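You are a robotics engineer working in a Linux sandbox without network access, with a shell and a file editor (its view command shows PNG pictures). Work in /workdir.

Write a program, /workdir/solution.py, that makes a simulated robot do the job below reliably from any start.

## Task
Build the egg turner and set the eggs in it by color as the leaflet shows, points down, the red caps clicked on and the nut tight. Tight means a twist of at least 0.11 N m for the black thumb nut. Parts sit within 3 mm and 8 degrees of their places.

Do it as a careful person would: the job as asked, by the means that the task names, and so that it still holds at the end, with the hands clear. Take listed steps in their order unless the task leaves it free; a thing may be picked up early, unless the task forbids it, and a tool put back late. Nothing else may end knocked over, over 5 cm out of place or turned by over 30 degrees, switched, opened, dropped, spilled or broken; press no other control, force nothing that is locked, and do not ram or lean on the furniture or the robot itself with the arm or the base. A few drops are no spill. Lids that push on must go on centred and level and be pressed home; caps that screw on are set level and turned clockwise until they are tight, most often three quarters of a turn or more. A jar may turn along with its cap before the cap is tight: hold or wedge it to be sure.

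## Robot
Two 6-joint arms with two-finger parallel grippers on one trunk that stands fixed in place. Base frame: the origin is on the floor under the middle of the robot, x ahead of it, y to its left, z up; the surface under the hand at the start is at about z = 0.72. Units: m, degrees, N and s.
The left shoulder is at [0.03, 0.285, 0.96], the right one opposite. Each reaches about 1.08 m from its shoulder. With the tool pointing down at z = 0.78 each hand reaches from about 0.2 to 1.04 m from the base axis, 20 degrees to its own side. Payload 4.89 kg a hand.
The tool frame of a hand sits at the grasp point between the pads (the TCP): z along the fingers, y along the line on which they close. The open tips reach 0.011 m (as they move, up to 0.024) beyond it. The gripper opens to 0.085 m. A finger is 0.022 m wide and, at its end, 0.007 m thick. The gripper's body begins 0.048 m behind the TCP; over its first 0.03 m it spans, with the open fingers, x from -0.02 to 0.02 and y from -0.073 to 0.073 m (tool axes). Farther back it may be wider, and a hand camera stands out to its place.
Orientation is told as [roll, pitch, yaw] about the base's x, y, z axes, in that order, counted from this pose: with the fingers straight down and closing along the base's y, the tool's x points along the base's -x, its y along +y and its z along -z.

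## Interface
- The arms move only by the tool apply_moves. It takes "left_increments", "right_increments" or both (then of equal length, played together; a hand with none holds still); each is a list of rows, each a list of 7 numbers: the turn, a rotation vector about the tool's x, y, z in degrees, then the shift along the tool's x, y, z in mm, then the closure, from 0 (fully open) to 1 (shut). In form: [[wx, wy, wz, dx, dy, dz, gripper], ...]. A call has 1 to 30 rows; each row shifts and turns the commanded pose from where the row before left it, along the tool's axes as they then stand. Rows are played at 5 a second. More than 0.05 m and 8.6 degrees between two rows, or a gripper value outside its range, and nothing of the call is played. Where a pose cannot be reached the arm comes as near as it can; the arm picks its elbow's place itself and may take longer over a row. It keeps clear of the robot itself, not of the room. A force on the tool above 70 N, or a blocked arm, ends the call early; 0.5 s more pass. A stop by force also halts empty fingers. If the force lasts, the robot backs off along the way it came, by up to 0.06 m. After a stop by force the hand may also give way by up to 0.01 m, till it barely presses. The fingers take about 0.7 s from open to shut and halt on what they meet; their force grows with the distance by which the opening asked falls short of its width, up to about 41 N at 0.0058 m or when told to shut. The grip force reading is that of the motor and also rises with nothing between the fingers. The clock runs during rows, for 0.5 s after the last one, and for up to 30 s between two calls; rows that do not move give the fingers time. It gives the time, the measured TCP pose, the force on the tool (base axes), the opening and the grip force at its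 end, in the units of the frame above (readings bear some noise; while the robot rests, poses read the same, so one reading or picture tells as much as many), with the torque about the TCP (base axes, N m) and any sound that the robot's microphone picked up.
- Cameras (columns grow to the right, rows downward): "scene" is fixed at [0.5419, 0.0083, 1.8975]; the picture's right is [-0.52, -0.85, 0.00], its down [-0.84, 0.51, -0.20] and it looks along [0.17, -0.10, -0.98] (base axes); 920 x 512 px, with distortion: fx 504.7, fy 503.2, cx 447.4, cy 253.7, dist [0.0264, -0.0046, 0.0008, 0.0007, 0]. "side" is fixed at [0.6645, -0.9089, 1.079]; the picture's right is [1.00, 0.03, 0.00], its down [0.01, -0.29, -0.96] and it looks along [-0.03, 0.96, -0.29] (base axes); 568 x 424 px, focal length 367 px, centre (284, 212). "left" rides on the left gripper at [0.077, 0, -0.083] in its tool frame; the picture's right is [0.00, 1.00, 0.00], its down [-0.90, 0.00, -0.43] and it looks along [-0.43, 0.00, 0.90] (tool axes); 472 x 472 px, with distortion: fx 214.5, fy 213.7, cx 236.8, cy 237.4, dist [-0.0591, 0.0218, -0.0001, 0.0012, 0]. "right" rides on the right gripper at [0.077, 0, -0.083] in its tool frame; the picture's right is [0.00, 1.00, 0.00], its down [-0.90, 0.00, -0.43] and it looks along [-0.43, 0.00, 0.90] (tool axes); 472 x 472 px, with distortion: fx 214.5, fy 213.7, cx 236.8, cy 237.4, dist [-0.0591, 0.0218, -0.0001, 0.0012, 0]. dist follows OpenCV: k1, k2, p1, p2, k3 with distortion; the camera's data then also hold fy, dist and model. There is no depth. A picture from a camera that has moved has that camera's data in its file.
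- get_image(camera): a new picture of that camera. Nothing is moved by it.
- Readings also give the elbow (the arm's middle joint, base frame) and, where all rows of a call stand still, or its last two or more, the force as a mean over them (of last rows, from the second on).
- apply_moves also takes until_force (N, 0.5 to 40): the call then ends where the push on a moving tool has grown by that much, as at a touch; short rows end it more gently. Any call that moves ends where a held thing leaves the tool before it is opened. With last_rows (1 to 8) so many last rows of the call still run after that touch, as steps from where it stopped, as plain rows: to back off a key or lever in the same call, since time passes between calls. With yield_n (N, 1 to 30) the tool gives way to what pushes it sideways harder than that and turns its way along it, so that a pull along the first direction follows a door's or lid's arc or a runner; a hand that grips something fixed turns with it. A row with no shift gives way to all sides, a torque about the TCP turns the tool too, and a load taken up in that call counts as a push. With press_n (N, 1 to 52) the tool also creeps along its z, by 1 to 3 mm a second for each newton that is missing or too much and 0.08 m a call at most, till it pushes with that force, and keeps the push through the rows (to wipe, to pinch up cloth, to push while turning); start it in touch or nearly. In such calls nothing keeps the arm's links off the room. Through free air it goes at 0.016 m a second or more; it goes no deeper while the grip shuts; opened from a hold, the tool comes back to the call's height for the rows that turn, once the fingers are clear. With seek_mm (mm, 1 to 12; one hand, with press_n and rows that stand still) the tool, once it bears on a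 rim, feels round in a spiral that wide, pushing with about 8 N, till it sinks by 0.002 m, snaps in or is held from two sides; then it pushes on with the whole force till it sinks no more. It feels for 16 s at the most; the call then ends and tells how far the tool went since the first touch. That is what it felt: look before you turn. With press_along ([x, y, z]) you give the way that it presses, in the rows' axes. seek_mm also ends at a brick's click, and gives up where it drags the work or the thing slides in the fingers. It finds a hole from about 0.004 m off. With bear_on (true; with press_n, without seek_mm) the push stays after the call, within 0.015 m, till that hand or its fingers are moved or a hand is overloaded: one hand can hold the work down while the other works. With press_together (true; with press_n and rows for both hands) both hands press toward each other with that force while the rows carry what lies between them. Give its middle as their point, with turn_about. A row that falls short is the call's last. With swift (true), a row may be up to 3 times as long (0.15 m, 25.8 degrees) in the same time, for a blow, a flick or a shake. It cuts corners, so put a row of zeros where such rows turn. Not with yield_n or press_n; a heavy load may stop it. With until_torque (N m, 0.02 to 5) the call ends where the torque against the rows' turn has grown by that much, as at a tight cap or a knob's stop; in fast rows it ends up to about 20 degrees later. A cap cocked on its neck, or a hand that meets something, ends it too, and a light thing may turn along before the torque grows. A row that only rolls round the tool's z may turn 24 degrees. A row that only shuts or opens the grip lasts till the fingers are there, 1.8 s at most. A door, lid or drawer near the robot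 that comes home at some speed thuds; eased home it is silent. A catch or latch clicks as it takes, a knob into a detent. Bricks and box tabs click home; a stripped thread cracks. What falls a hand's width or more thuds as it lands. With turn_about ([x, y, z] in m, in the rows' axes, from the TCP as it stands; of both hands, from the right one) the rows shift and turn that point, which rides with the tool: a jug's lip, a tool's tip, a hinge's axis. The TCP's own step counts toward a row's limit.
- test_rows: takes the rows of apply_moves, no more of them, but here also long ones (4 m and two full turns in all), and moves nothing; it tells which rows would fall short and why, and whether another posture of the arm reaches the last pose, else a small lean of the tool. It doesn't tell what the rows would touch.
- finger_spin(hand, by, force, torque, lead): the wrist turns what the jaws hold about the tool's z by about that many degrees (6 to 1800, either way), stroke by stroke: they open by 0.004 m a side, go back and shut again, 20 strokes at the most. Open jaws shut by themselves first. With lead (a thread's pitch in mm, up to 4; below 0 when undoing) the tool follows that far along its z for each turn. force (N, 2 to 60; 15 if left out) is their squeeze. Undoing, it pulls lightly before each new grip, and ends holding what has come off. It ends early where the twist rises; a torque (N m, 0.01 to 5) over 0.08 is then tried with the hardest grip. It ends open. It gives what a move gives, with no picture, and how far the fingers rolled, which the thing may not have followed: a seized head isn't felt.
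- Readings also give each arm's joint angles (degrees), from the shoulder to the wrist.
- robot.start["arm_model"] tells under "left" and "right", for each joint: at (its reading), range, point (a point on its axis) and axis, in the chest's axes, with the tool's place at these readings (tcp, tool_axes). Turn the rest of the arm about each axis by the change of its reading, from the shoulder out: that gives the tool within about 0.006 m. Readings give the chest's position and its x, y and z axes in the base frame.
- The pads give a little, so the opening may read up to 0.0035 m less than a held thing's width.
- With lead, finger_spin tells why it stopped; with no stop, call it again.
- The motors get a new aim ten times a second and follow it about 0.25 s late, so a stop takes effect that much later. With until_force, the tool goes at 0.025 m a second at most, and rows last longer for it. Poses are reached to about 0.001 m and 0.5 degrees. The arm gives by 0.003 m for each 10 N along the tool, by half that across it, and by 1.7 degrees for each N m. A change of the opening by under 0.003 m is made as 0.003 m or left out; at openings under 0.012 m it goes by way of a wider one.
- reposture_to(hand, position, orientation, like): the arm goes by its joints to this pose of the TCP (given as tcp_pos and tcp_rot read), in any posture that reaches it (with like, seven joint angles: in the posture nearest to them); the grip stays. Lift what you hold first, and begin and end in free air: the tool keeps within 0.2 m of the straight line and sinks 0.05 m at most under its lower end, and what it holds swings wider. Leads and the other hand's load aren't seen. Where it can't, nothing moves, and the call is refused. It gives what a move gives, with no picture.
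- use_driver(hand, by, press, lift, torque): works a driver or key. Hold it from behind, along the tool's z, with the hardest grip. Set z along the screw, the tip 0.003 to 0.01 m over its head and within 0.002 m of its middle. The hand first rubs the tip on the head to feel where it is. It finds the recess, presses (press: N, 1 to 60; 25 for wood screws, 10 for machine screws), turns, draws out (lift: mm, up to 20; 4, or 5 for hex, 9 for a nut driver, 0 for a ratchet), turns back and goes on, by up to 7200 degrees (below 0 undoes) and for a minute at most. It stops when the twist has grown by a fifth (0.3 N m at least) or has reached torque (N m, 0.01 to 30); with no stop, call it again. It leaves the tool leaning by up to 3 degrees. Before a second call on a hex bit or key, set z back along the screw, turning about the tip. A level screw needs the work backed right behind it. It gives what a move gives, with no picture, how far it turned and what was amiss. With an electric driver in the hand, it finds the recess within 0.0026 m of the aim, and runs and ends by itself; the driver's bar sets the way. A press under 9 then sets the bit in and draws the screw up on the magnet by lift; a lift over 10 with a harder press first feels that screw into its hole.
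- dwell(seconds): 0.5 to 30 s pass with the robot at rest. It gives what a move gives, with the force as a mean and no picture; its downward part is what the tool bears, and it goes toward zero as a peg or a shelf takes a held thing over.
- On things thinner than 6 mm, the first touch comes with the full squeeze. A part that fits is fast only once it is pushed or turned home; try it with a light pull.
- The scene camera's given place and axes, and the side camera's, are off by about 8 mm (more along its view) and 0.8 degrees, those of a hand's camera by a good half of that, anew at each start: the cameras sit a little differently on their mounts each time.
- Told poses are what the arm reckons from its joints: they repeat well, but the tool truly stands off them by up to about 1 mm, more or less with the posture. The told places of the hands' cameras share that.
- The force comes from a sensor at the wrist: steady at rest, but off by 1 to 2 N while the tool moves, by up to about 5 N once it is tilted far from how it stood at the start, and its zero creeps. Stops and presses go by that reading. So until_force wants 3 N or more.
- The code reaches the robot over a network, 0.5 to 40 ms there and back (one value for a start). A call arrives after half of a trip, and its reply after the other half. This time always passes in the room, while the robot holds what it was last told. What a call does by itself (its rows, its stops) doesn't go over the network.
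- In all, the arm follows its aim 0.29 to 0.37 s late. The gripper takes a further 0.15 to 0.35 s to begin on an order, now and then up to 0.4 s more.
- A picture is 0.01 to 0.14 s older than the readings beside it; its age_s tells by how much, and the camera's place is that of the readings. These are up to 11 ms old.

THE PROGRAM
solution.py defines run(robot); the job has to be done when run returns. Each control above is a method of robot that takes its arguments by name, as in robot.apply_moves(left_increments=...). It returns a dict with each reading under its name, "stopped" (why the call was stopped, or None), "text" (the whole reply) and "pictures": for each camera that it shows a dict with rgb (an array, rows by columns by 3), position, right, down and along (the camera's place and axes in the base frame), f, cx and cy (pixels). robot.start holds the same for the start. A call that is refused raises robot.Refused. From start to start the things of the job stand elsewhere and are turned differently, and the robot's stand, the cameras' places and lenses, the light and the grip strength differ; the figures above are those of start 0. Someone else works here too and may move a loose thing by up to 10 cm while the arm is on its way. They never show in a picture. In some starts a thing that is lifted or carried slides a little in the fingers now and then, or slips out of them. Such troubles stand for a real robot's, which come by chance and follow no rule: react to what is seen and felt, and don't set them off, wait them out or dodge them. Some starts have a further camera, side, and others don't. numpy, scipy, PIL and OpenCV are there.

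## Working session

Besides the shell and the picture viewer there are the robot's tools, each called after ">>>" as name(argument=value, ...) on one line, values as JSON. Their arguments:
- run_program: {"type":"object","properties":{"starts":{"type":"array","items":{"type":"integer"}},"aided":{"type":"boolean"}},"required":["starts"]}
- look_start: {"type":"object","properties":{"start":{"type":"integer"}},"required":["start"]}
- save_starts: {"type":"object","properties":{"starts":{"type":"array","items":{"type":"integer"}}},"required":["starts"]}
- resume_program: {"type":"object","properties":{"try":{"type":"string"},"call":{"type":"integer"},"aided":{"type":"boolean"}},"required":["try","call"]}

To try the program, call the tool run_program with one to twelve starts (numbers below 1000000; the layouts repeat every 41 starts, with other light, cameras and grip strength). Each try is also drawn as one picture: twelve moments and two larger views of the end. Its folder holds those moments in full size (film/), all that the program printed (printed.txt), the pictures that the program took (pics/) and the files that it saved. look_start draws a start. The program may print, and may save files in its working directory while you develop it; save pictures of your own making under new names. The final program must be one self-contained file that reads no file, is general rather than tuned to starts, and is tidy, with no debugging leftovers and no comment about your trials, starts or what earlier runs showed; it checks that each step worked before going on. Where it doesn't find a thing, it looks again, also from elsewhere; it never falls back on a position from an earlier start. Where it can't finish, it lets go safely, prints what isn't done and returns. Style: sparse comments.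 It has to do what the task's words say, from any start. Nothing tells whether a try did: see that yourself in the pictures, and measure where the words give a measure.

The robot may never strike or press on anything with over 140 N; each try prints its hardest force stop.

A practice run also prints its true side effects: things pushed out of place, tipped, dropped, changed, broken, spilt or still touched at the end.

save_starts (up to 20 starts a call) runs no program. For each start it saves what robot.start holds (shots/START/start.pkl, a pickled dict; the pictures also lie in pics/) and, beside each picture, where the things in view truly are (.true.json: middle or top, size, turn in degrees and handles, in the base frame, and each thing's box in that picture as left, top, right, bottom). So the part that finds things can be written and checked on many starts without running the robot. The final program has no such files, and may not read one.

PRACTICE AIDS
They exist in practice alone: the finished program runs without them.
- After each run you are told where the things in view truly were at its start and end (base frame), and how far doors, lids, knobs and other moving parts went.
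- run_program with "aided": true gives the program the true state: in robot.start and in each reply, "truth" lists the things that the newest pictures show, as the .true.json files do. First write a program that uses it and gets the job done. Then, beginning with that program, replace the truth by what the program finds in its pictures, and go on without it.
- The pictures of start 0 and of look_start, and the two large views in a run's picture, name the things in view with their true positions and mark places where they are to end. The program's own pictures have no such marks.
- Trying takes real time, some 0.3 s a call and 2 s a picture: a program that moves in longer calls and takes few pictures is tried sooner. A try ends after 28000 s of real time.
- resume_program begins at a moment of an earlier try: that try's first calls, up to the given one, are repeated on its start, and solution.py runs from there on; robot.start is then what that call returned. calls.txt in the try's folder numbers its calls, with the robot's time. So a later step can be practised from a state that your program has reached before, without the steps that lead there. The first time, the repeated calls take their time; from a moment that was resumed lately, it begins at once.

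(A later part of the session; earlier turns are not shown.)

```bash
cd /workdir && cat src/d_arm.py src/e_scene.py
```

```text
# ---------------------------------------------------------------- arms

DOWN = np.diag([-1.0, 1.0, -1.0])
UPPER_ARM, FOREARM, WRIST_OFFSET, WRIST_LINK, HAND = 425.0, 392.0, 134.0, 100.0, 242.0


def hand_pose(p, yaw=0.0, pitch=0.0):
    """Pitch leans the hand about its closing axis; above zero the camera's side goes down."""
    return pose(p, turn(Z * yaw) @ turn(Y * -pitch) @ DOWN)


def backed(T, by):
    """A tool pose moved up as steeply as the plane between its jaws allows."""
    return shifted(T, unit(Z - T[2, 1] * T[:3, 1]) * by)


class Arm:
    """Joints stick a little short of their aim, so moves are counted from between the pose asked and the one reached."""

    def __init__(self, robot, side):
        self.robot, self.side = robot, side
        self.sign = 1 if side == "left" else -1
        base = robot.start["arm_model"][side]["point"][0]
        self.shoulder = 1000 * (np.array(base) + robot.start["chest position"])
        self.camera, self.bias, self.miss, self.closure = Camera(), np.zeros(6), np.zeros(6), 0.0
        self.held, self.hold, self.gripped, self.heard = None, None, 0.0, ""
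        self.read(robot.start)

    def read(self, reply):
        R = Rotation.from_euler("xyz", reply[self.side + "_tcp_rot"], degrees=True).as_matrix() @ DOWN
        self.reply, self.reading = reply, pose(1000 * np.array(reply[self.side + "_tcp_pos"]), R)
        self.opening = 1000 * reply[self.side + "_opening"]
        self.heard += str(reply.get("heard") or "")
        if self.held:
            self.held.at = self.now @ self.hold

    @property
    def now(self):
        return moved(self.reading, self.bias)

    def look(self):
        """Takes a picture; its camera's place also trims the readings of the tool's pose."""
        view = View(self.robot.get_image(camera=self.side)["pictures"][self.side], self.camera, self.opening)
        self.bias = difference(view.tool, self.reading)
        if self.held:
            self.held.at = self.now @ self.hold
        return view

    def solve(self, T):
        """Inverse kinematics: the reach left over, the wrist's roll, the arm's azimuth and its joints' places."""
        z = T[:3, 2]
        wrist = T[:3, 3] - HAND * z - self.shoulder
        azimuth = np.arctan2(wrist[1], wrist[0]) + self.sign * np.arcsin(WRIST_OFFSET / max(norm(wrist[:2]), 150))
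        out, across = np.array([[np.cos(azimuth), np.sin(azimuth), 0], [-np.sin(azimuth), np.cos(azimuth), 0]])
        link = unit(np.cross(z, across))
        end = wrist - WRIST_LINK * link
        span = np.hypot(end @ out, end[2])
        roll = -np.degrees(np.arctan2(link @ T[:3, 1], -link @ T[:3, 0]))
        slack = min(UPPER_ARM + FOREARM - span, span - 220, 300 * (0.85 - abs(z @ across)))
        lift = np.arctan2(end[2], end @ out) + np.arccos(
            np.clip((span ** 2 + UPPER_ARM ** 2 - FOREARM ** 2) / (2 * span * UPPER_ARM), -1, 1))
        elbow = UPPER_ARM * (np.cos(lift) * out + np.sin(lift) * Z)
        joints = self.shoulder + np.array([wrist, end, end + self.sign * WRIST_OFFSET * across, elbow])
        return slack, roll, np.degrees(azimuth), joints

    def reaches(self, T, slack=2.0):
        left, roll = self.solve(T)[:2]
        return left >= slack and abs(roll) <= 171

    def within_reach(self, T, slack=3.0):
        for _ in range(4):
            left = self.solve(T)[0]
            if left >= slack - 0.3 or norm(T[:2, 3] - self.shoulder[:2]) < 600:
                break
            T = shifted(T, unit((self.shoulder - T[:3, 3]) * (1, 1, 0)) * (slack - left))
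        return T

    def coordinates(self, T):
        """Place, lean and yaw of a pose, the yaw counted the way the wrist can turn."""
        lean = swing(-Z, T[:3, 2])
        yaw = yaw_of(turn(-lean) @ T[:3, :3] @ DOWN)
        _, roll, azimuth, _ = self.solve(T)
        return np.r_[T[:3, 3], lean[:2], azimuth + roll + wrap(yaw - azimuth - roll)]

    @staticmethod
    def pose_at(c):
        return pose(c[:3], turn([c[3], c[4], 0]) @ turn(Z * c[5]) @ DOWN)

    def between(self, A, B, step=45.0, spin=8.0):
        a, b = self.coordinates(A), self.coordinates(B)
        count = int(np.ceil(max(norm((b - a)[:3]) / step, (norm((b - a)[3:5]) + abs((b - a)[5])) / spin, 1e-6)))
        return [self.within_reach(self.pose_at(a + (b - a) * k / count), 0.5) for k in range(1, count)] + [B]

    def rows(self, poses):
        out, last = [], moved(self.now, 0.7 * self.miss)
        for T in poses:
            step = inv(last) @ T
            w = turn_of(step[:3, :3])
            parts = int(np.ceil(max(norm(step[:3, 3]) / 49.5, norm(w) / 8.5, 1e-6)))
            for k in range(parts):
                shift = turn(w * k / parts).T @ step[:3, 3] / parts
                out.append([*np.round(np.r_[w / parts, shift], 5).tolist(), self.closure])
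            last = T
        return out

    def still(self, count):
        return [[0, 0, 0, 0, 0, 0, self.closure]] * count

    def note(self, reply, asked=None):
        self.read(reply)
        reached = asked is not None and not reply["stopped"] and within(asked, self.now, 3, 1.2)
        self.miss = difference(asked, self.now) if reached else np.zeros(6)

    def play(self, poses, partner=None, **options):
        """Moves through the poses; partner is the other arm with its poses. Gives why it stopped, if it did."""
        paths = dict([(self, poses)] + ([partner] if partner else []))
        plans = {arm: arm.rows(path) for arm, path in paths.items()}
        count = max(map(len, plans.values())) + 1
        for start in range(0, count, 30):
            batch = {arm.side + "_increments": (rows + arm.still(count))[start:min(count, start + 30)]
                     for arm, rows in plans.items()}
            reply = self.robot.apply_moves(**batch, **options)
            for arm, path in paths.items():
                arm.note(reply, path[-1])
            if reply["stopped"]:
                break
        return reply["stopped"]

    def go(self, T, step=45.0, **options):
        return self.play(self.between(self.now, T, step), **options)

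    def rise(self, height):
        """Goes up; open jaws keep to their plane so as not to brush what lies between them."""
        return self.play([self.within_reach((raised if self.held else backed)(self.now, h), 1.0)
                          for h in np.linspace(0, height, int(height / 30) + 2)[1:]])

    def shape_jaws(self, opening):
        self.closure = float(np.clip(1 - opening / OPEN, 0, 1))

    def jaws(self, opening):
        self.shape_jaws(opening)
        asked = moved(self.now, self.miss)
        self.note(self.robot.apply_moves(**{self.side + "_increments": self.still(1)}), asked)

    def press(self, force, rows, **options):
        down = (self.now[:3, :3].T @ -Z).tolist()
        self.note(self.robot.apply_moves(**{self.side + "_increments": self.still(rows)}, press_n=force,
                                         press_along=down, **options))

    def spin(self, degrees, torque, pitch):
        """Turns what is between the jaws clockwise and leaves them open. Gives why it stopped, if it did."""
        self.note(self.robot.finger_spin(hand=self.side, by=degrees, force=15, torque=torque, lead=pitch))
        self.shape_jaws(self.opening)
        return self.reply["stopped"] or ""


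# ---------------------------------------------------------------- what is on the table

# Per kind: how many there are, the heights at which it is looked for, and the least score of a true match.
LOOKS = {BOARD: (1, (6, 20), 0.3), CRADLE: (3, (6, 40), 0.26), BAR: (1, (6,), 0.4), MOTOR: (1, (20, 40), 0.35),
         CAP: (3, (10,), 0.42), **{kind: (2, (20, 40), 0.48) for kind in EGGS}, NUT: (1, (10,), 0.53)}
LEAST = {FRAME: 0.3, **{kind: look[2] for kind, look in LOOKS.items()}}
HALF_TURN = flat(0, 0, 0, 180)
UPSIDE_DOWN = pose(R=turn(X * 180))
NEAR = stiffness((1.5, 1.5, 1.5, 3, 3, 3))


def pin_shows(at, views, covers):
    """How clearly a steel pin stands at the +x end of a cradle in that pose."""
    P = apply(at, [(LINK_X, 0, z) for z in np.linspace(50, PIN_TOP - 1, 8)])
    total = count = 0
    for view, cover in zip(views, covers):
        seen, uv = view.shows(P, cover)
        across = np.cross(at[:3, 2], unit(P[0] - view.eye))
        across = unit(across + 0.1 * at[:3, 1] * np.sign(across @ at[:3, 1])) * 6.5
        own, left, right = (sample(view.tints, view.project(P + s * across)) * (1, 1, 0.4) for s in (0, 1, -1))
        steel = 1 - np.maximum(sample(view.colour("yellow"), uv), sample(view.colour("wood"), uv) * 0.7)
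        weight = seen / norm(P - view.eye) ** 2
        total, count = total + weight @ (steel * np.minimum(norm(own - left), norm(own - right))), count + weight.sum()
    return total / count if count else None


def pin_first(at, views, covers):
    """Turns a cradle's pose round if its pin shows at the other end."""
    here, there = (pin_shows(T, views, covers) for T in (at, at @ HALF_TURN))
    return at @ HALF_TURN if (0.15 if there is None else there) > (0.15 if here is None else here) else at


def best_fit(thing, views, prior, doubt, covers):
    """Fits a thing; if that turns out poor, also from starts around its pose."""
    fit = Fit(thing, views, prior, doubt, covers)
    give = 1 / np.sqrt(np.linalg.eigvalsh(prior[:3, :3]))
    starts = []
    if fit.sharp < 0.65 and give[0] > 2:
        loose = np.linalg.eigh(prior[:3, :3])[1].T[give > 2][:2]
        starts = [shifted(thing.at, way * doubt) for way in np.vstack([loose, -loose])]
    if fit.sharp < 0.8 and thing.kind is MOTOR and prior is FLAT and thing.lean < 20:
        starts += [fit.at @ flat(0, 0, 0, yaw) for yaw in range(30, 180, 30)]
    for at in starts:
        other = Fit(Thing(thing.kind, at), views, prior, doubt, covers)
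        fit = other if other.score + other.sharp > fit.score + fit.sharp + 0.06 else fit
    return fit


def fit_egg(seed, views, doubt, covers):
    """Tries an egg as it was seeded and, unless that fits well upright, lying every way and both ways round."""
    first = Fit(seed, views, LOOSE, doubt + 4, covers)
    if first.score < 0.12 or (first.score > 0.65 and first.thing.lean < 12):
        return first
    starts = [pose(first.at[:3, 3], turn(Z * yaw) @ turn(Y * 80)) for yaw in (0, 60, 120)]
    fits = [first] + [Fit(Thing(seed.kind, at), views, LOOSE, 7, covers) for at in starts]
    at = max(fits, key=lambda f: f.score).at
    fits = [Fit(Thing(seed.kind, T), views, LOOSE, 2.5, covers) for T in (at, at @ UPSIDE_DOWN)]
    return min(fits, key=lambda f: f.cost + 0.1 * (f.thing.lean > 150))


def tumbled(kind, views, things, around, count=10):
    """Seeds for a thing that may lie in any way near a place: poses that fill the room where all views show its
    colour, found by climbing from many random ones."""
    shape, cell, rng = kind.shape, 4.0, np.random.default_rng(0)
    lo = np.r_[around[:2] - shape.radius - 110, TABLE - cell / 2]
    size = np.ceil(np.r_[[2 * shape.radius + 220] * 2, 160] / cell).astype(int)
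    P = lo + cell * np.indices(size).reshape(3, -1).T
    votes = np.zeros(len(P))
    for view in views:
        seen, uv = view.shows(P, view.cover(things))
        fresh = sample(view.cover([t for t in things if t.kind.colour == kind.colour], 2), uv / 2) > 5e3
        value = sample(view.colour(kind.colour), uv) - 0.4
        votes += seen * np.where(value > 0, value * fresh, 2 * value) / len(views)
    votes[P[:, 2] < TABLE] = -1
    likely = np.flatnonzero(votes > 0.15)
    for thing in things:
        votes[likely[thing.distance(P[likely]) < 0]] = -0.3
    likely = likely[votes[likely] > 0.15]
    if len(likely) < 5:
        return []
    field = ndimage.gaussian_filter(votes.reshape(size), 0.6)
    body = rng.uniform(shape.lo, shape.hi, (3000, 3))
    body = body[(shape.distance(body) < 0) & (body[:, 2] < kind.steel)][:60] - shape.centre

    def fill(p, R):
        index = ((p[:, None] + np.einsum("nij,kj->nki", R, body) - lo) / cell + 0.5).astype(int)
        return field[tuple(np.moveaxis(np.clip(index, 0, size - 1), 2, 0))].mean(1)

    R = Rotation.from_quat(rng.normal(size=(20000, 4)) * np.where(rng.random((20000, 1)) < 0.5, 1, (0.2, 0.2, 1, 1)))
    p = P[rng.choice(likely, len(R))] - R.apply(body[rng.integers(len(body), size=len(R))])
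    R = R.as_matrix()
    value = fill(p, R)
    p, R, value = (each[np.argsort(-value)[:400]] for each in (p, R, value))
    for spread in np.geomspace(5, 0.7, 120):
        w = rng.normal(size=p.shape) * spread / (np.maximum(body.var(0).sum() - body.var(0), 25) ** 0.5 * 1.5)
        q, S = p + rng.normal(size=p.shape) * spread * 0.7, R @ Rotation.from_rotvec(w).as_matrix()
        new = fill(q, S)
        better = new > value
        p[better], R[better], value[better] = q[better], S[better], new[better]
    seeds = []
    for k in np.argsort(-value):
        at = pose(p[k] - R[k] @ shape.centre, R[k])
        if value[k] > 0.05 and len(seeds) < count and not any(alike(kind, at, t.at, 8, 25) for t in seeds):
            seeds.append(Thing(kind, at))
    return seeds


def alike(kind, A, B, distance, degrees):
    """Whether two poses of a thing look the same."""
    if norm(apply(A, kind.shape.centre) - apply(B, kind.shape.centre)) > distance:
        return False
    if not kind.period:
        return angle(A[:3, 2], B[:3, 2]) < degrees
    return any(within(A @ T, B, np.inf, degrees) for T in (np.eye(4), HALF_TURN))


class Scene:
    def __init__(self):
        self.things, self.table = [], np.zeros((0, 2), np.float32)
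        self.frame, self.leaflet, self.blocked = None, None, []

    def of(self, kind):
        return [t for t in self.things if t.kind is kind and not t.lost]

    def besides(self, *things):
        return [t for t in self.things if not t.lost and t not in things]

    def covers(self, views, *things):
        return [view.cover(self.besides(*things)) for view in views]

    def on_table(self, p, margin=0.0):
        return cv2.pointPolygonTest(self.table, (float(p[0]), float(p[1])), True) >= margin

    def move(self, thing, at):
        """Notes a new pose for a thing, and for all that sits in it."""
        thing.at = at
        if thing.base:
            thing.seat = inv(thing.base.at) @ at
        for rider in self.things:
            if rider.base is thing:
                rider.at = at @ rider.seat

    def find_frame(self, views):
        sweep = Sweep(views, [], (300, -600), (1300, 900), 8.0)
        seeds = [Thing(FRAME, t.at @ flip) for t, _ in sweep.search(FRAME, FRAME.rests, (3, 20, 40), 3, rim=24)
                 for flip in (np.eye(4), HALF_TURN)]
        best = max((Fit(seed, views, FLAT, 16, sweep.covers) for seed in seeds), key=lambda f: f.score, default=None)
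        if not best or best.score < (0.3 if self.frame else 0.42):
            return False
        if not self.frame:
            self.frame = best.thing
            self.things.append(self.frame)
        self.move(self.frame, best.at)
        return True

    def find_table(self, views):
        sweep = Sweep(views, self.besides(), (200, -900), (1400, 1100), 6.0)
        corners = np.vstack([self.table, sweep.table(self.frame.middle), self.frame.middle[:2]]).astype(np.float32)
        self.table = cv2.convexHull(corners)[:, 0]
        if not self.leaflet:
            seeds = sweep.search(LEAFLET, LEAFLET.rests, (6,), 5, sweep.within(self.table), rim=18)
            best = max((Fit(t, views, FLAT, 25, sweep.covers) for t, _ in seeds), key=lambda f: f.score, default=None)
            if best and best.score > 0.3:
                self.leaflet = best.thing
                self.things.append(self.leaflet)

    def match(self, seed, views, covers, prior=FLAT, doubt=6):
        """The best fit near a seed, in the views that show it from nearest."""
        order = sorted(range(len(views)), key=lambda k: norm(views[k].eye - seed.middle)
                       + 1000 * (views[k].shows(seed.points, covers[k])[0].mean() < 0.4))
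        views, covers = ([each[k] for k in order[:4]] for each in (views, covers))
        if seed.kind in EGGS:
            return fit_egg(seed, views, doubt, covers)
        fit = best_fit(seed, views, prior, doubt, covers) if prior is FLAT else Fit(seed, views, prior, doubt, covers)
        if seed.kind is CRADLE:
            fit.thing.at = pin_first(fit.at, views, covers)
        flipped = Thing(seed.kind, fit.at @ pose(2 * seed.shape.centre) @ UPSIDE_DOWN)
        if seed.kind is NUT and fit.thing.lean > 120:
            fit.thing = flipped
        if seed.kind is CAP and prior is not NEAR:
            fit = max(fit, Fit(flipped, views, prior, 1.5, covers), key=lambda f: f.score - 0.08 * (f.thing.lean > 120))
        return fit

    def missing(self):
        return [kind for kind, (count, _, _) in LOOKS.items() if len(self.of(kind)) < count]

    def gather(self, views, around=None, hints=()):
        """Looks for whatever is missing, all over the table or around one place. Hints are things as they may lie."""
        lo, hi = self.table.min(0) - 20, self.table.max(0) + 20
        if around is not None:
            lo, hi = around[:2] - 260, around[:2] + 260
        sweep = Sweep(views, self.besides(), lo, hi)
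        for kind in self.missing():
            least, fits = LEAST[kind], []
            for found in self.candidates(kind, sweep, around, hints):
                fits = sorted(fits + found, key=lambda pair: -pair[0].score * pair[1])
                self.accept(fits, least if around is None else max(least, 0.6))
                if kind not in self.missing():
                    break
            self.accept(fits, least)

    def candidates(self, kind, sweep, around, hints):
        """Batches of fits, each with how well its seed matched, from the likeliest ways of lying to the oddest."""
        views, covers = sweep.views, self.covers(sweep.views)
        yield [(self.match(t, views, covers, NEAR, 3), 1.0) for t in hints if t.kind is kind]
        for rests in filter(None, (kind.rests[:1], [] if kind in EGGS else kind.rests[1:])):
            count = LOOKS[kind][0] - len(self.of(kind)) + 4
            seeds = [(self.supported(t), value) for t, value in
                     sweep.search(kind, rests, LOOKS[kind][1], count, sweep.within(self.table)) if value > 0.25]
            yield [(self.match(t, views, covers), value) for t, value in seeds if not self.taken(t)]
            covers = self.covers(views)
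        if around is not None and kind is not BOARD:
            seeds = tumbled(kind, views, self.besides(), around, 4 if kind in EGGS else 12)
            yield [(self.match(t, views, covers, LOOSE, 8), 1.0) for t in seeds]

    def accept(self, fits, least):
        for fit, _ in fits:
            thing = fit.thing
            if thing.kind in self.missing() and fit.score >= least and fit.seen > 0.5 and not self.taken(thing):
                self.add(thing)

    def supported(self, seed):
        """Lifts a seed onto the board or the frame's plate, or an egg into the cup under it."""
        for board in self.of(BOARD) if seed.kind in EGGS else ():
            for cup in apply(board.at, [(*xy, EGG_IN_CUP) for xy in CUPS]):
                if norm((cup - seed.middle)[:2]) < 20:
                    return Thing(seed.kind, pose(cup))
        for base in [self.frame] + self.of(BOARD):
            if base.distance(np.array([[*seed.middle[:2], TABLE + 4]]))[0] < 0:
                return Thing(seed.kind, raised(seed.at, base.shape.solids[0].hi[2]))
        return seed

    def taken(self, thing):
        """Whether a thing can't be there: off the table, in it, in mid-air, or where a known thing is."""
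        points, kind = thing.points, thing.kind
        low = points[:, 2].min() - TABLE
        near = [t for t in self.besides() if norm(t.middle - thing.middle) < t.shape.radius + thing.shape.radius]
        if not self.on_table(thing.middle) or low < -5 or min([low] + [t.distance(points).min() for t in near]) > 9:
            return True
        for other in near:
            if other.kind in (CRADLE, MOTOR) and kind in (CAP, NUT) and low > BAR_SEAT:
                continue
            inside = other.distance(thing.middle[None])[0] < min(13, 0.3 * (kind.shape.hi - kind.shape.lo).min())
            if (inside and kind is not CRADLE) or (other.distance(points) < -1).mean() > 0.08 \
                    or (other.kind is kind and alike(kind, other.at, thing.at, 12, 20)):
                return True
        return False

    def add(self, thing):
        lost = [t for t in self.things if t.lost and t.kind is thing.kind]
        if lost:
            at, thing = thing.at, min(lost, key=lambda t: norm(t.middle - thing.middle))
            thing.lost, thing.base = False, None
            self.move(thing, at)
        else:
            self.things.append(thing)
        for board in self.of(BOARD) if thing.kind in EGGS else ():
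            if norm(apply(board.at, [(*xy, EGG_IN_CUP) for xy in CUPS]) - thing.middle).min() < 8:
                thing.base, thing.seat = board, inv(board.at) @ thing.at

    def refit(self, thing, views, prior, doubt):
        """Trims the pose of a thing to close views. False if it doesn't show there, None if they can't tell."""
        covers = self.covers(views, thing)
        fit = best_fit(thing, views, prior, doubt, covers)
        if fit.seen < 0.1:
            return None
        if fit.sharp < (0.45 if fit.score > 0.6 * LEAST[thing.kind] else 0.6):
            return False
        self.move(thing, pin_first(fit.at, views, covers) if thing.kind is CRADLE else fit.at)
        return True
```

```bash
cd /workdir && cat src/f_plan.py
```

```text
# ---------------------------------------------------------------- planning

BULK = Shape([Box((-17, 17), (-17, 17), (-34, 4), MOUNT), Box((-64, -36), (-16, 16), (-122, -84)),
              Tube(42, (-140, -120)), Tube(48, (-200, -170))], step=8.0).points


@functools.lru_cache(None)
def hand_points(opening):
    """Points on the pads' edges and on the rest of the hand."""
    h, d = opening / 2, finger_drop(opening)
    pads = Shape([Box((-11, 11), (s * h, s * (h + 7.5)), (d - 26.5, d + 11)) for s in (1, -1)], step=4.0).points
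    corners = np.array(list(itertools.product((-11, 11), (-h - 7.5, -h, h, h + 7.5), (d + 11,))))
    backs = [(x, s * (h + 8 + 0.36 * up), d + 11 - up) for x in (-9, 0, 9) for s in (1, -1) for up in (3, 7, 11, 15)]
    rest = gripper_shape(opening).points
    return np.vstack([pads, corners, backs]), np.vstack([rest[rest[:, 2] < d - 5.9][::2], BULK])


def gap_to(P, things, most):
    """The least distance from the points to the things, if under most."""
    lo, hi = P.min(0), P.max(0)
    for thing in things:
        middle = thing.middle
        if norm(middle - np.clip(middle, lo, hi)) < thing.shape.radius + most:
            local = apply(inv(thing.at), P)
            near = ((local > thing.shape.lo - most) & (local < thing.shape.hi + most)).all(1)
            if near.any():
                most = min(most, thing.shape.distance(local[near]).min())
    return most


def hand_gap(arm, T, opening, things, most=12.0, load=None):
    """How near the hand, its wrist and its load come to the things and the table."""
    pads, rest = (apply(T, P) for P in hand_points(round(opening)))
    joints = arm.solve(T)[3][:3]
    if pads[:, 2].min() < TABLE - 1:
        return -1.0
    gap = min(most, rest[:, 2].min() - TABLE, joints[:, 2].min() - TABLE - 70)
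    gap = gap_to(joints, things, gap + 70) - 70
    return gap_to(np.vstack([pads, rest] + ([] if load is None else [apply(T, load)])), things, gap)


class Pinch:
    """A way to take a thing: the middle of the grip and the closing direction (None: any across its axis) in the
    thing's axes, its width, how far the tips should pass the middle, and the height on it that they stay above."""

    def __init__(self, middle, across, width, bite, floor, cost=0.0):
        self.middle, self.across, self.width = np.array(middle, float), across, width
        self.bite, self.floor, self.cost = bite, floor, cost


PINCHES = {CRADLE: [Pinch((0, 0, 4), Y, 14, 3, 1.2), Pinch((0, 0, 4), Z, 8, 3, 0)],
           BAR: [Pinch((0, 0, 15), Y, 6, 7, 9.2)] + [Pinch((0, 0, z), X, 40, 5, 9.2, cost=z - 5) for z in (15, 20)]
           + [Pinch((x, 0, 4), Y, 14, 3, 1.2, cost=6) for x in (-66, 66)],
           MOTOR: [Pinch((0, 0, 40), Y, 30, 14, 22), Pinch((0, 0, 40), X, 40, 14, 22)],
           CAP: [Pinch((0, 0, 8), None, 16, 5, 2.5)], NUT: [Pinch((0, 0, 7), None, 26, 5, 2.2)],
           **{kind: [Pinch((0, 0, 0), None, 43, 9, -28)] for kind in EGGS}}


def closing_directions(thing, pinch):
    R = thing.at[:3, :3]
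    if pinch.across is not None:
        ways = [R @ pinch.across]
    elif thing.lean < 20 or thing.lean > 160:
        ways = [unit(np.cross(turn(Z * yaw) @ X, R[:, 2])) for yaw in range(0, 180, 15)]
    else:
        level = unit(np.cross(Z, R[:, 2]))
        ways = [turn(R[:, 2] * roll) @ level for roll in ((0, 15, -15, 30, -30) if thing.shape.round else (0,))]
    return [s * way for way in ways if abs(way[2]) < thing.kind.slant for s in (1, -1)]


def grasps(thing):
    """Tool poses in which the jaws can close on the thing, each with its pinch and a cost."""
    pitches = (0, 4, -4, 8, -8, 13, -13, 19, -19, 26, -26) if thing.lean < 20 else range(-60, 43, 6)
    for pinch in PINCHES[thing.kind]:
        middle, tip = apply(thing.at, pinch.middle), finger_drop(pinch.width) + 11
        corners = np.array(list(itertools.product((-11, 11), (-pinch.width / 2 - 7.5, pinch.width / 2 + 7.5), (tip,))))
        for y, pitch in itertools.product(closing_directions(thing, pinch), pitches):
            z = turn(y * -pitch) @ unit(y * y[2] - Z)
            R = np.array([np.cross(y, z), y, z]).T
            back = tip - pinch.bite
            for up, floor in ((Z, TABLE + 1.2), (thing.at[:3, 2], thing.at[:3, 2] @ thing.at[:3, 3] + pinch.floor)):
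                if z @ up < -0.2:
                    back = max(back, (floor - ((middle + corners @ R.T) @ up).min()) / -(z @ up))
            if back < tip + (-5 if thing.shape.round else 4.5):
                yield pose(middle - back * z, R), pinch, pinch.cost + angle(z, -Z) / 6


def hold_of(T, thing):
    """How a thing lies in the tool's axes. A round one is spun so that its y points along the tool's."""
    hold = inv(T) @ thing.at
    return hold if thing.kind.period else hold @ flat(0, 0, 0, np.degrees(np.arctan2(-hold[1, 0], hold[1, 1])))


class Goal:
    """Where a thing is to go: seats to choose from, on a base or in the room, and the height of the first touch."""

    def __init__(self, base, seats, entry, steepest=70.0):
        self.base, self.seats, self.entry, self.steepest = base, seats, entry, steepest

    def pose(self, index):
        return self.base.at @ self.seats[index] if self.base else self.seats[index]


class Plan:
    def __init__(self, cost, arm, thing, pinch, grasp, opening):
        self.cost, self.arm, self.thing, self.pinch, self.grasp, self.opening = cost, arm, thing, pinch, grasp, opening


def reach_cost(arm, T, lift=30.0):
    """None if the arm can't come down on T from above, else a cost that grows near the end of its reach."""
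    (slack, roll, _, _), above = arm.solve(T), arm.solve(raised(T, lift))[0]
    if min(slack, above) < 1.5 or abs(roll) > 168:
        return None
    return max(0.0, 14 - min(slack, above)) / 3 + max(0.0, abs(roll) - 100) / 50


def column_gap(arm, T, opening, things, most, height):
    gap = most
    for h in np.arange(0, height, 12.0):
        gap = hand_gap(arm, backed(T, h), opening, things, gap)
        if gap < 0:
            break
    return gap


def best_place(arm, thing, hold, goal, width, things, roll=0.0, limit=np.inf):
    """The cheapest of the goal's poses for a thing held in that way: its cost, its index and the opening to let go."""
    options, best = [], (limit, None, None)
    for index in range(len(goal.seats)):
        T = goal.pose(index) @ inv(hold)
        lean = angle(T[:3, 2], -Z)
        cost = reach_cost(arm, T, goal.entry + 5) if lean <= goal.steepest and abs(T[2, 1]) < thing.kind.slant else None
        if cost is not None:
            options.append((cost + lean / 6 + abs(arm.solve(T)[1] - roll) / 70, index, T))
    for cost, index, T in sorted(options, key=lambda option: option[0]):
        if cost >= best[0]:
            break
        for extra, spare in ((0.0, 12), (1.0, 7)):
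            gap = column_gap(arm, T, width + spare, things, 4.0, 50)
            if gap > 0.8 and cost + extra + (4 - gap) < best[0]:
                best = cost + extra + (4 - gap), index, width + spare
            if gap > 3:
                break
    return best


def best_plan(arms, candidates, goal, scene, limit=60.0):
    """The cheapest way for one of the arms to bring one of the things to the goal. Arms maps each to a cost."""
    options, best = [], None
    for thing in candidates:
        for (T, pinch, cost), arm in itertools.product(grasps(thing), arms):
            reach = reach_cost(arm, T)
            if reach is not None:
                roll = arm.solve(T)[1]
                cost += reach + arms[arm] + abs(roll - arm.solve(arm.now)[1]) / 70 + norm(T[:3, 3] - arm.now[:3, 3]) / 400
                cost += 8 * sum(within(T, blocked, 12, 15) for blocked in scene.blocked)
                lean = abs(angle(T[:3, 2], -thing.at[:3, 2]) - angle(goal.seats[0][:3, 2], Z))
                if lean <= goal.steepest + 1:
                    options.append((cost + lean / 6, cost, arm, thing, pinch, T, roll))
    hopeless = set()
    for least, cost, arm, thing, pinch, T, roll in sorted(options, key=lambda option: option[0]):
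        hold = hold_of(T, thing)
        key = (arm, pinch, *np.round(hold[:3, :3] * 40).ravel())
        if least >= limit:
            break
        if key in hopeless:
            continue
        others = scene.besides(thing)
        for extra, spare in ((0.0, 16), (1.5, 9)):
            gap = column_gap(arm, T, pinch.width + spare, others, 7.0, 85)
            total = cost + extra + 0.8 * (7 - gap)
            if gap > 1.2 and hand_gap(arm, T, pinch.width + spare, [thing], 2.0) > 1.0 and total + least - cost < limit:
                place, index, _ = best_place(arm, thing, hold, goal, pinch.width, others, roll, limit - total)
                if index is not None:
                    best, limit = Plan(total + place, arm, thing, pinch, T, pinch.width + spare), total + place
                elif best is None:
                    hopeless.add(key)
            if gap > 6:
                break
    return best


def free_cups(scene, egg):
    for board in scene.of(BOARD):
        for xy in CUPS:
            p = np.array([*xy, EGG_IN_CUP])
            if gap_to(apply(board.at, [p]), scene.besides(egg, board), 25.0) >= 25:
                yield board, p


@functools.lru_cache(None)
def leaning_in_cup(lean):
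    """The pose of an egg that leans so in a cup, from that of an upright one: as low as the rim lets it."""
    rim, R = circle((0, 0, 24 - EGG_IN_CUP), 18, 2.0)[0], turn(Y * lean)
    poses = (pose((x, 0, z), R) for z in np.arange(0, 8, 0.25) for x in sorted(np.arange(-6, 6.1, 0.25), key=abs))
    return next(T for T in poses if EGG_SHAPE.distance(apply(inv(T), rim)).min() > -0.05)


def free_spots(scene, thing, rest, effort, yaws):
    """Goals on clear patches of the table for a thing that rests so and is turned by one of the yaws."""
    points, others = apply(rest, thing.shape.few), scene.besides(thing)
    corners = apply(rest, [thing.shape.lo, thing.shape.hi])
    grid = [np.array([x, y, TABLE]) for x in range(400, 1000, 35) for y in range(-600, 800, 35)]
    for p in sorted((p for p in grid if scene.on_table(p, 60)), key=effort):
        if gap_to(np.array([p + 10 * Z]), others, 45.0) >= 45:
            seats = [T @ rest for T in (flat(*p, yaw) for yaw in yaws) if gap_to(apply(T, points), others, 20.0) >= 20
                     and all(scene.on_table(q, 25) for q in apply(T, corners))]
            if seats:
                yield Goal(None, seats + [T @ HALF_TURN for T in seats if abs(rest[2, 2]) < 0.9 and not thing.kind.period], 5)


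def route(arm, goal, things, lowest=0):
    """Poses from where the hand is to the goal: up, across as low as is clear of the things, and down."""
    start = arm.now
    opening = max(arm.opening, OPEN * (1 - arm.closure))
    load = apply(arm.hold, arm.held.shape.few) if arm.held else None
    ends = min(hand_gap(arm, T, opening, things, 18.0, load) for T in (start, goal))
    best = (-np.inf, None)
    for rise, pull in sorted(itertools.product(range(lowest, 300, 25), (0, 90, 180)), key=lambda o: o[0] + o[1]):
        z = max(start[2, 3], goal[2, 3]) + rise
        first = start if rise == 0 and start[2, 3] > z - 40 else arm.within_reach(raised(start, z - start[2, 3]))
        last = goal if rise == 0 and goal[2, 3] > z - 150 else arm.within_reach(raised(goal, z - goal[2, 3]))
        fine, path = [], []
        for step, out in ((14.0, fine), (45.0, path)):
            across = arm.between(first, last, step, step / 5.5)
            bow = pull * np.sin(np.pi * np.arange(1, len(across) + 1) / len(across))
            out += [shifted(T, -X * b) for T, b in zip(across, bow)]
        gap = 18.0
        for T in fine + (arm.between(last, goal, 14.0) if last is not goal else []):
            gap = hand_gap(arm, T, opening, things, gap, load)
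            if gap <= best[0]:
                break
        if gap > best[0]:
            up = arm.between(start, first) + [first] if first is not start else []
            down = [last] + arm.between(last, goal) if last is not goal else []
            best = gap, up + path + down
            if gap > min(16.0, ends - 0.5) and (gap > 8 or rise >= 50):
                break
    return best[1]


def low_route(arm, goal, scene, cell=11.0):
    """Poses that keep a fragile load just over whatever lies below it and go round what is tall, so that it can't
    fall far. None if there is no such way."""
    start, load, middle = arm.now, apply(arm.hold, arm.held.shape.few), apply(arm.hold, arm.held.shape.centre)
    ends = np.array([apply(T, middle)[:2] for T in (start, goal)])
    first, last, things = arm.coordinates(start), arm.coordinates(goal), scene.besides(arm.held)

    def room(T, most):
        return hand_gap(arm, raised(T, 5.5), arm.opening, things, most, load)

    spare = np.array([room(start, 9.0), room(goal, 9.0)])

    @functools.lru_cache(None)
    def lowest(node):
        p = ends[0] + cell * np.array(node)
        far = norm(ends - p)
        R = arm.pose_at(first + (last - first) * far[0] / max(far.sum(), 1e-6))[:3, :3]
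        T, wanted = pose(np.r_[p - (R @ middle)[:2], TABLE - (load @ R[2]).min()], R), min(9.0, *(spare + 0.3 * far))
        if not scene.on_table(p, min(70.0, far.min() - 30)) or not arm.reaches(raised(T, 20), -2.0):
            return np.inf, T
        height = 3.5
        while height < 150 and (gap := room(raised(T, height), wanted)) < wanted:
            height += max(wanted - gap, 1.0 + max(0.0, height - 30) / 3)
        return height, raised(T, height)

    target = tuple(np.round((ends[1] - ends[0]) / cell).astype(int))
    queue, paths = [(0.0, 0.0, ((0, 0),))], {}
    while queue and target not in paths:
        _, cost, path = heapq.heappop(queue)
        if paths.setdefault(path[-1], path) is path:
            for step in itertools.product((-1, 0, 1), repeat=2):
                node = (path[-1][0] + step[0], path[-1][1] + step[1])
                if node not in paths and lowest(node)[0] < 150:
                    new = cost + np.hypot(*step) * (1 + (lowest(node)[0] / 21) ** 2 + max(0.0, lowest(node)[0] - 36))
                    heapq.heappush(queue, (new + norm(np.subtract(node, target)), new, path + (node,)))
    if target not in paths:
        return None
    poses = [start] + [lowest(node)[1] for node in paths[target][1:-1]] + [goal]
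    heights = np.array([apply(T, middle)[2] for T in poses])
    poses = [raised(T, by) for T, by in zip(poses, ndimage.maximum_filter1d(heights, 3) - heights)]
    return [T for A, B in zip([start] + poses, poses + [goal]) for T in arm.between(A, B, 15.0, 5.0)]
```

```bash
cd /workdir && sed -n 1,280p src/g_job.py
```

```text
# ---------------------------------------------------------------- the job

ANY_YAW = range(0, 360, 15)
HOVER = 70.0
EGG_SQUEEZE = 40.0
CAP_PUSH = 50.0
NUT_TWIST, NUT_PITCH = 0.16, 1.0
TRIM = stiffness((1, 1, 0.15, 0.02, 0.02, 0.2))


class Mishap(Exception):
    """Something went wrong that another attempt may mend."""


class Step(Goal):
    """A part and its seat in the frame. Caps and the nut are done only once they are fast as well."""

    def __init__(self, name, kind, frame, place, yaws, entry, steepest=70.0):
        super().__init__(frame, [flat(*place, yaw) for yaw in yaws], entry, steepest)
        self.name, self.kind, self.thing, self.fast = name, kind, None, kind not in (CAP, NUT)

    @property
    def done(self):
        return bool(self.thing) and self.fast

    def holds(self, thing):
        if thing.kind is not self.kind or (self.kind is CRADLE and thing.at[:3, 0] @ self.base.at[:3, 0] < 0):
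            return False
        above = np.clip(thing.at[2, 3] - self.pose(0)[2, 3], 0, 0 if self.fast else 7.5)
        return alike(self.kind, thing.at, raised(self.pose(0), above), 3, 10 if self.kind in (CAP, NUT) else 5.5)


def leaflet_steps(frame):
    slots = list(enumerate(SLOTS, 1))
    return ([Step(f"cradle {n}", CRADLE, frame, (0, y, CRADLE_SEAT), [0], 42) for n, y in slots]
            + [Step("motor", MOTOR, frame, (LINK_X, POCKET_Y, MOTOR_SEAT), [90, -90], 14),
               Step("link bar", BAR, frame, (LINK_X, 0, BAR_SEAT), [90, -90], 18)]
            + [Step(f"cap {n}", CAP, frame, (LINK_X, y, BAR_TOP), ANY_YAW, 10) for n, y in slots]
            + [Step("thumb nut", NUT, frame, (LINK_X, POCKET_Y, BAR_TOP), ANY_YAW, 10, steepest=4.5)]
            + [Step(f"{side} {kind.name}", kind, frame, (x, y, CRADLE_SEAT + EGG_IN_RING), ANY_YAW, 14.5)
               for kind, y in zip(EGGS[::-1], SLOTS[::-1]) for side, x in (("back", RING_X), ("front", -RING_X))])


def centred(hold, pinch, kind):
    """How a thing lies in the hand once the jaws have squared and centred it."""
    if pinch.across is not None:
        way = hold[:3, :3] @ pinch.across
        R = turn(swing(way, Y * np.sign(way[1])))
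    else:
        R = np.eye(3) if kind in EGGS else turn(swing(hold[:3, 2], hold[:3, 2] * (1, 0, 1)))
    R = R @ hold[:3, :3]
    return pose(apply(hold, pinch.middle) * (1, 0, 1) - R @ pinch.middle, R)


class Job:
    def __init__(self, robot):
        self.robot, self.scene, self.steps = robot, Scene(), []
        self.arms = [Arm(robot, side) for side in ("left", "right")]
        self.active, self.headroom, self.searches = self.arms[0], 0, collections.Counter()

    # ------------------------------------------------------------ getting about

    def park(self, arm):
        goal = hand_pose((420, arm.sign * 680, 1020), arm.sign * 30)
        if norm((arm.now - goal)[:3, 3]) > 40:
            arm.play(route(arm, goal, self.scene.besides(arm.held), self.headroom))

    def travel(self, arm, goal):
        self.active = arm
        self.park(self.arms[arm is self.arms[0]])
        for again in range(2):
            low = arm.held and arm.held.kind in EGGS and not again and low_route(arm, goal, self.scene)
            stopped = arm.play(low or route(arm, goal, self.scene.besides(arm.held), self.headroom))
            self.check_hold(arm)
            if not stopped or within(arm.now, goal, 10, 5):
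                return
            self.headroom = min(self.headroom + 50, 100)
        raise Mishap("the way was blocked")

    def check_hold(self, arm):
        if arm.held and arm.opening < arm.gripped - 1.5:
            thing, arm.held = arm.held, None
            arm.rise(50)
            self.find_again(thing)
            raise Mishap(f"the {thing.kind.name} slipped out")

    # ------------------------------------------------------------ looking

    def look_from(self, x, left_y, right_y, z):
        paths = [arm.between(arm.now, arm.within_reach(hand_pose((x, y, z)), 20))
                 for arm, y in zip(self.arms, (left_y, right_y))]
        self.arms[0].play(paths[0], (self.arms[1], paths[1]))
        return [arm.look() for arm in self.arms]

    def outlook(self, arm, spot, height, roll, pitch=0.0):
        """A pose from which the arm's camera looks down on a spot, as near to it as is in reach and clear."""
        out = unit((spot - arm.shoulder) * (1, 1, 0))
        load = apply(arm.hold, arm.held.shape.few) if arm.held else None
        aim = hand_pose((*spot[:2], TABLE + 30), np.degrees(np.arctan2(out[1], out[0])) + roll, pitch)
        for back in range(0, 400, 20):
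            T = shifted(aim, (height - 30) * aim[:3, 2] / aim[2, 2] - back * out)
            if arm.reaches(T, 10) and hand_gap(arm, T, OPEN, self.scene.besides(arm.held), 20.0, load) > 15:
                break
        return arm.within_reach(T, 10)

    def inspect(self, spot, height, rolls=(-80, 0, 80), pitch=12.0, arm=None):
        """Pictures of a spot from several sides."""
        holding = [a for a in self.arms if a.held]
        arm = arm or min(holding or self.arms, key=lambda a: norm((self.outlook(a, spot, height, 0)[:3, 3] - spot)[:2])
                         + 50 * (a is not self.active) + norm(spot - a.shoulder) / 20)
        if not arm.held:
            arm.shape_jaws(OPEN)
        views = []
        for roll in rolls[::-1 if arm.solve(arm.now)[1] > 0 else 1]:
            self.travel(arm, self.outlook(arm, spot, height, roll, pitch))
            views.append(arm.look())
        return views

    def survey(self):
        scene, pictures = self.scene, self.robot.start["pictures"]
        views = [View(pictures[arm.side], arm.camera, arm.opening) for arm in self.arms if arm.side in pictures]
        for stand in ((520, 330, -200, 1080), (700, 250, -150, 1120), (600, 600, 100, 1120), (600, 0, -500, 1120)):
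            views += self.look_from(*stand)
            if scene.find_frame(views):
                break
        else:
            raise Mishap("the frame wasn't found")
        x, y, _ = scene.frame.middle
        views += self.look_from(x, y + 300, y - 350, 1060)
        for arm in self.arms[::-1]:
            close = self.inspect(scene.frame.middle - 10 * X, 195, (-70, 0, 70), 0.0, arm)
            fit = calibrate(arm.camera, [v for v in views if v.camera is arm.camera] + close, scene.frame)
            scene.frame.at = fit.at
            views.append(close[1])
        scene.find_table(views)
        scene.gather(views)
        self.steps = leaflet_steps(scene.frame)
        self.search(scene.frame.middle)

    def search(self, near):
        """Looks for what is missing, first near a place and then farther and farther from it, twice at most."""
        scene = self.scene
        grid = [np.array([x, y, TABLE]) for x in range(400, 1101, 175) for y in range(-800, 1100, 230)]
        seats = [Thing(s.kind, raised(s.pose(0), h)) for s in self.steps if not s.thing for h in (0, 5)[:2 - s.fast]]
        for spot in [near] + sorted(filter(scene.on_table, grid), key=lambda p: norm(p - near)):
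            earlier = min((self.searches[kind] for kind in scene.missing()), default=2)
            if earlier >= 2:
                return
            views = self.inspect(spot, (200, 150)[earlier])
            for base in [scene.frame] + scene.of(BOARD):
                if norm(base.middle - spot) < 200:
                    self.follow(base, views)
            scene.gather(views, spot, [t for t in seats if norm(t.middle - spot) < 200])
        self.searches.update(scene.missing())

    def follow(self, base, views):
        """Keeps track of the frame or the board, which may have been pushed."""
        if self.scene.refit(base, views, FLAT, 8) is False:
            if base is self.scene.frame:
                self.scene.find_frame(views)
            else:
                base.lost = True

    def find_again(self, thing):
        thing.lost, thing.base, self.searches[thing.kind] = True, None, 0
        self.search(thing.middle)

    # ------------------------------------------------------------ taking things

    def plan(self, things, goal, arms=None):
        costs = {arm: 4.0 * (arm is not self.active) for arm in arms or self.arms}
        return best_plan(costs, things, goal, self.scene)

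    def sight(self, arm, thing):
        """Looks at a thing that is about to be taken. False if it isn't there."""
        prior = stiffness((8, 8, 0.6, 3, 3, 6)) if thing.kind in EGGS else FLAT
        return self.scene.refit(thing, [arm.look()], prior, 6) is not False

    def approach(self, plan, goal):
        """Brings the hand over the thing and plans anew on what it sees there, till the plan stands."""
        arm, thing = plan.arm, plan.thing
        for _ in range(4):
            arm.shape_jaws(plan.opening)
            self.travel(arm, arm.within_reach(backed(plan.grasp, HOVER), 1.0))
            before = thing.at
            if not self.sight(arm, thing):
                self.find_again(thing)
                if thing.lost or not alike(thing.kind, before, thing.at, 4, 8):
                    raise Mishap(f"the {thing.kind.name} wasn't where it had been")
                self.travel(arm, arm.within_reach(backed(plan.grasp, HOVER), 1.0))
            old, plan = plan, self.plan([thing], goal, [arm])
            if plan is None:
                break
            if within(old.grasp, plan.grasp, 15, 20):
                return plan
        raise Mishap(f"no way to take the {thing.kind.name} showed")

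    def pick(self, plan):
        arm, thing, pinch = plan.arm, plan.thing, plan.pinch
        arm.shape_jaws(plan.opening)
        heights = [HOVER - 5, *np.arange(HOVER - 15, -1, -5)]
        arm.play([arm.within_reach(backed(plan.grasp, h), 1.0) for h in heights], until_force=5)
        before, trouble = thing.at, None
        if arm.now[2, 3] - plan.grasp[2, 3] > 3:
            trouble = "the fingers met something over the"
        elif self.sight(arm, thing) and not alike(thing.kind, before, thing.at, 3, 8):
            trouble = "the hand had to come again for the"
        else:
            arm.jaws(EGG_SQUEEZE if thing.kind in EGGS else 0)
            if abs(arm.opening - pinch.width) > (1.8 if thing.kind in EGGS else 2.2):
                arm.jaws(plan.opening)
                trouble = "the fingers missed the"
        if trouble:
            self.scene.blocked.append(plan.grasp)
            arm.rise(HOVER)
            self.find_again(thing)
            raise Mishap(f"{trouble} {thing.kind.name}")
        arm.held, arm.hold = thing, centred(hold_of(arm.now, thing), pinch, thing.kind)
        arm.gripped, arm.heard, thing.base = arm.opening, "", None
        arm.rise(4 if thing.kind in EGGS else 40)
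        self.check_hold(arm)
        self.slid(arm, arm.look())

    def slid(self, arm, view):
        """Whether the thing has slid in the fingers; if so, notes how it lies now."""
        thing, axes = arm.held, arm.now[:3, :3]
        covers = self.scene.covers([view], thing)
        kept = Fit(thing, [view], stiffness((0.3, 0.15, 0.2, 0.1, 0.3, 0.1), axes), 1.5, covers)
        fits = [Fit(Thing(thing.kind, moved(thing.at, np.r_[axes @ shift, axes @ Y * roll])), [view],
                    stiffness((1.5, 0.15, 1.5, 0.2, 5, 0.2), axes), 4, covers)
                for shift, roll in [(0 * Z, 0), (5 * Z, 0), (4 * X, 0), (-4 * X, 0), (0 * Z, 10), (0 * Z, -10)]
                [:1 if kept.sharp > 0.7 else None]]
        best = max(fits, key=lambda fit: fit.sharp - 0.01 * norm(fit.thing.middle - thing.middle))
        if best.sharp < max(0.45, kept.sharp + 0.12):
            return False
        thing.at, arm.hold = best.at, inv(arm.now) @ best.at
        return True

    # ------------------------------------------------------------ putting them down

    def aim(self, arm, seat, height):
        return arm.within_reach(raised(seat, height) @ inv(arm.hold), 0.5)

    def height(self, arm, seat):
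        return arm.held.middle[2] - apply(seat, arm.held.shape.centre)[2]

    def line_up(self, arm, goal, index):
        """Looks at the thing in the hand and at its seat, and brings it right over the seat. False if either has
        moved so far that the way there needs planning again."""
        for _ in range(3):
            before, view = self.aim(arm, goal.pose(index), 0), arm.look()
            self.slid(arm, view)
            if goal.base and self.scene.refit(goal.base, [view], TRIM, 3) is False:
                self.follow(goal.base, self.inspect(goal.base.middle, 200, (-50, 50)))
                self.search(goal.base.middle)
                return False
            if not within(before, self.aim(arm, goal.pose(index), 0), 6, 4):
                return False
            T = self.aim(arm, goal.pose(index), goal.entry + 3)
            settled = norm((T - arm.now)[:2, 3]) < 1.5 and arm.now[2, 3] - T[2, 3] < 5
            arm.go(T, 10)
            self.check_hold(arm)
            if settled:
                break
        return True

    def lower(self, arm, seat):
        """Lowers the thing till it bears. Gives its height over the seat."""
        top = self.height(arm, seat)
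        deepest = -1.6 if arm.held.kind in EGGS else -3.1
        heights = np.r_[np.arange(top - 3, 5, -3.0), np.arange(min(top - 1, 4.5), deepest, -1.5)]
        arm.play([self.aim(arm, seat, h) for h in heights], until_force=5)
        self.check_hold(arm)
        return self.height(arm, seat)

    def insert(self, arm, goal, index):
        """Brings the thing down into its seat, feeling for the way in if it stops short. False if it isn't in."""
        kind, seat, fitted = arm.held.kind, goal.pose(index), isinstance(goal, Step)
```

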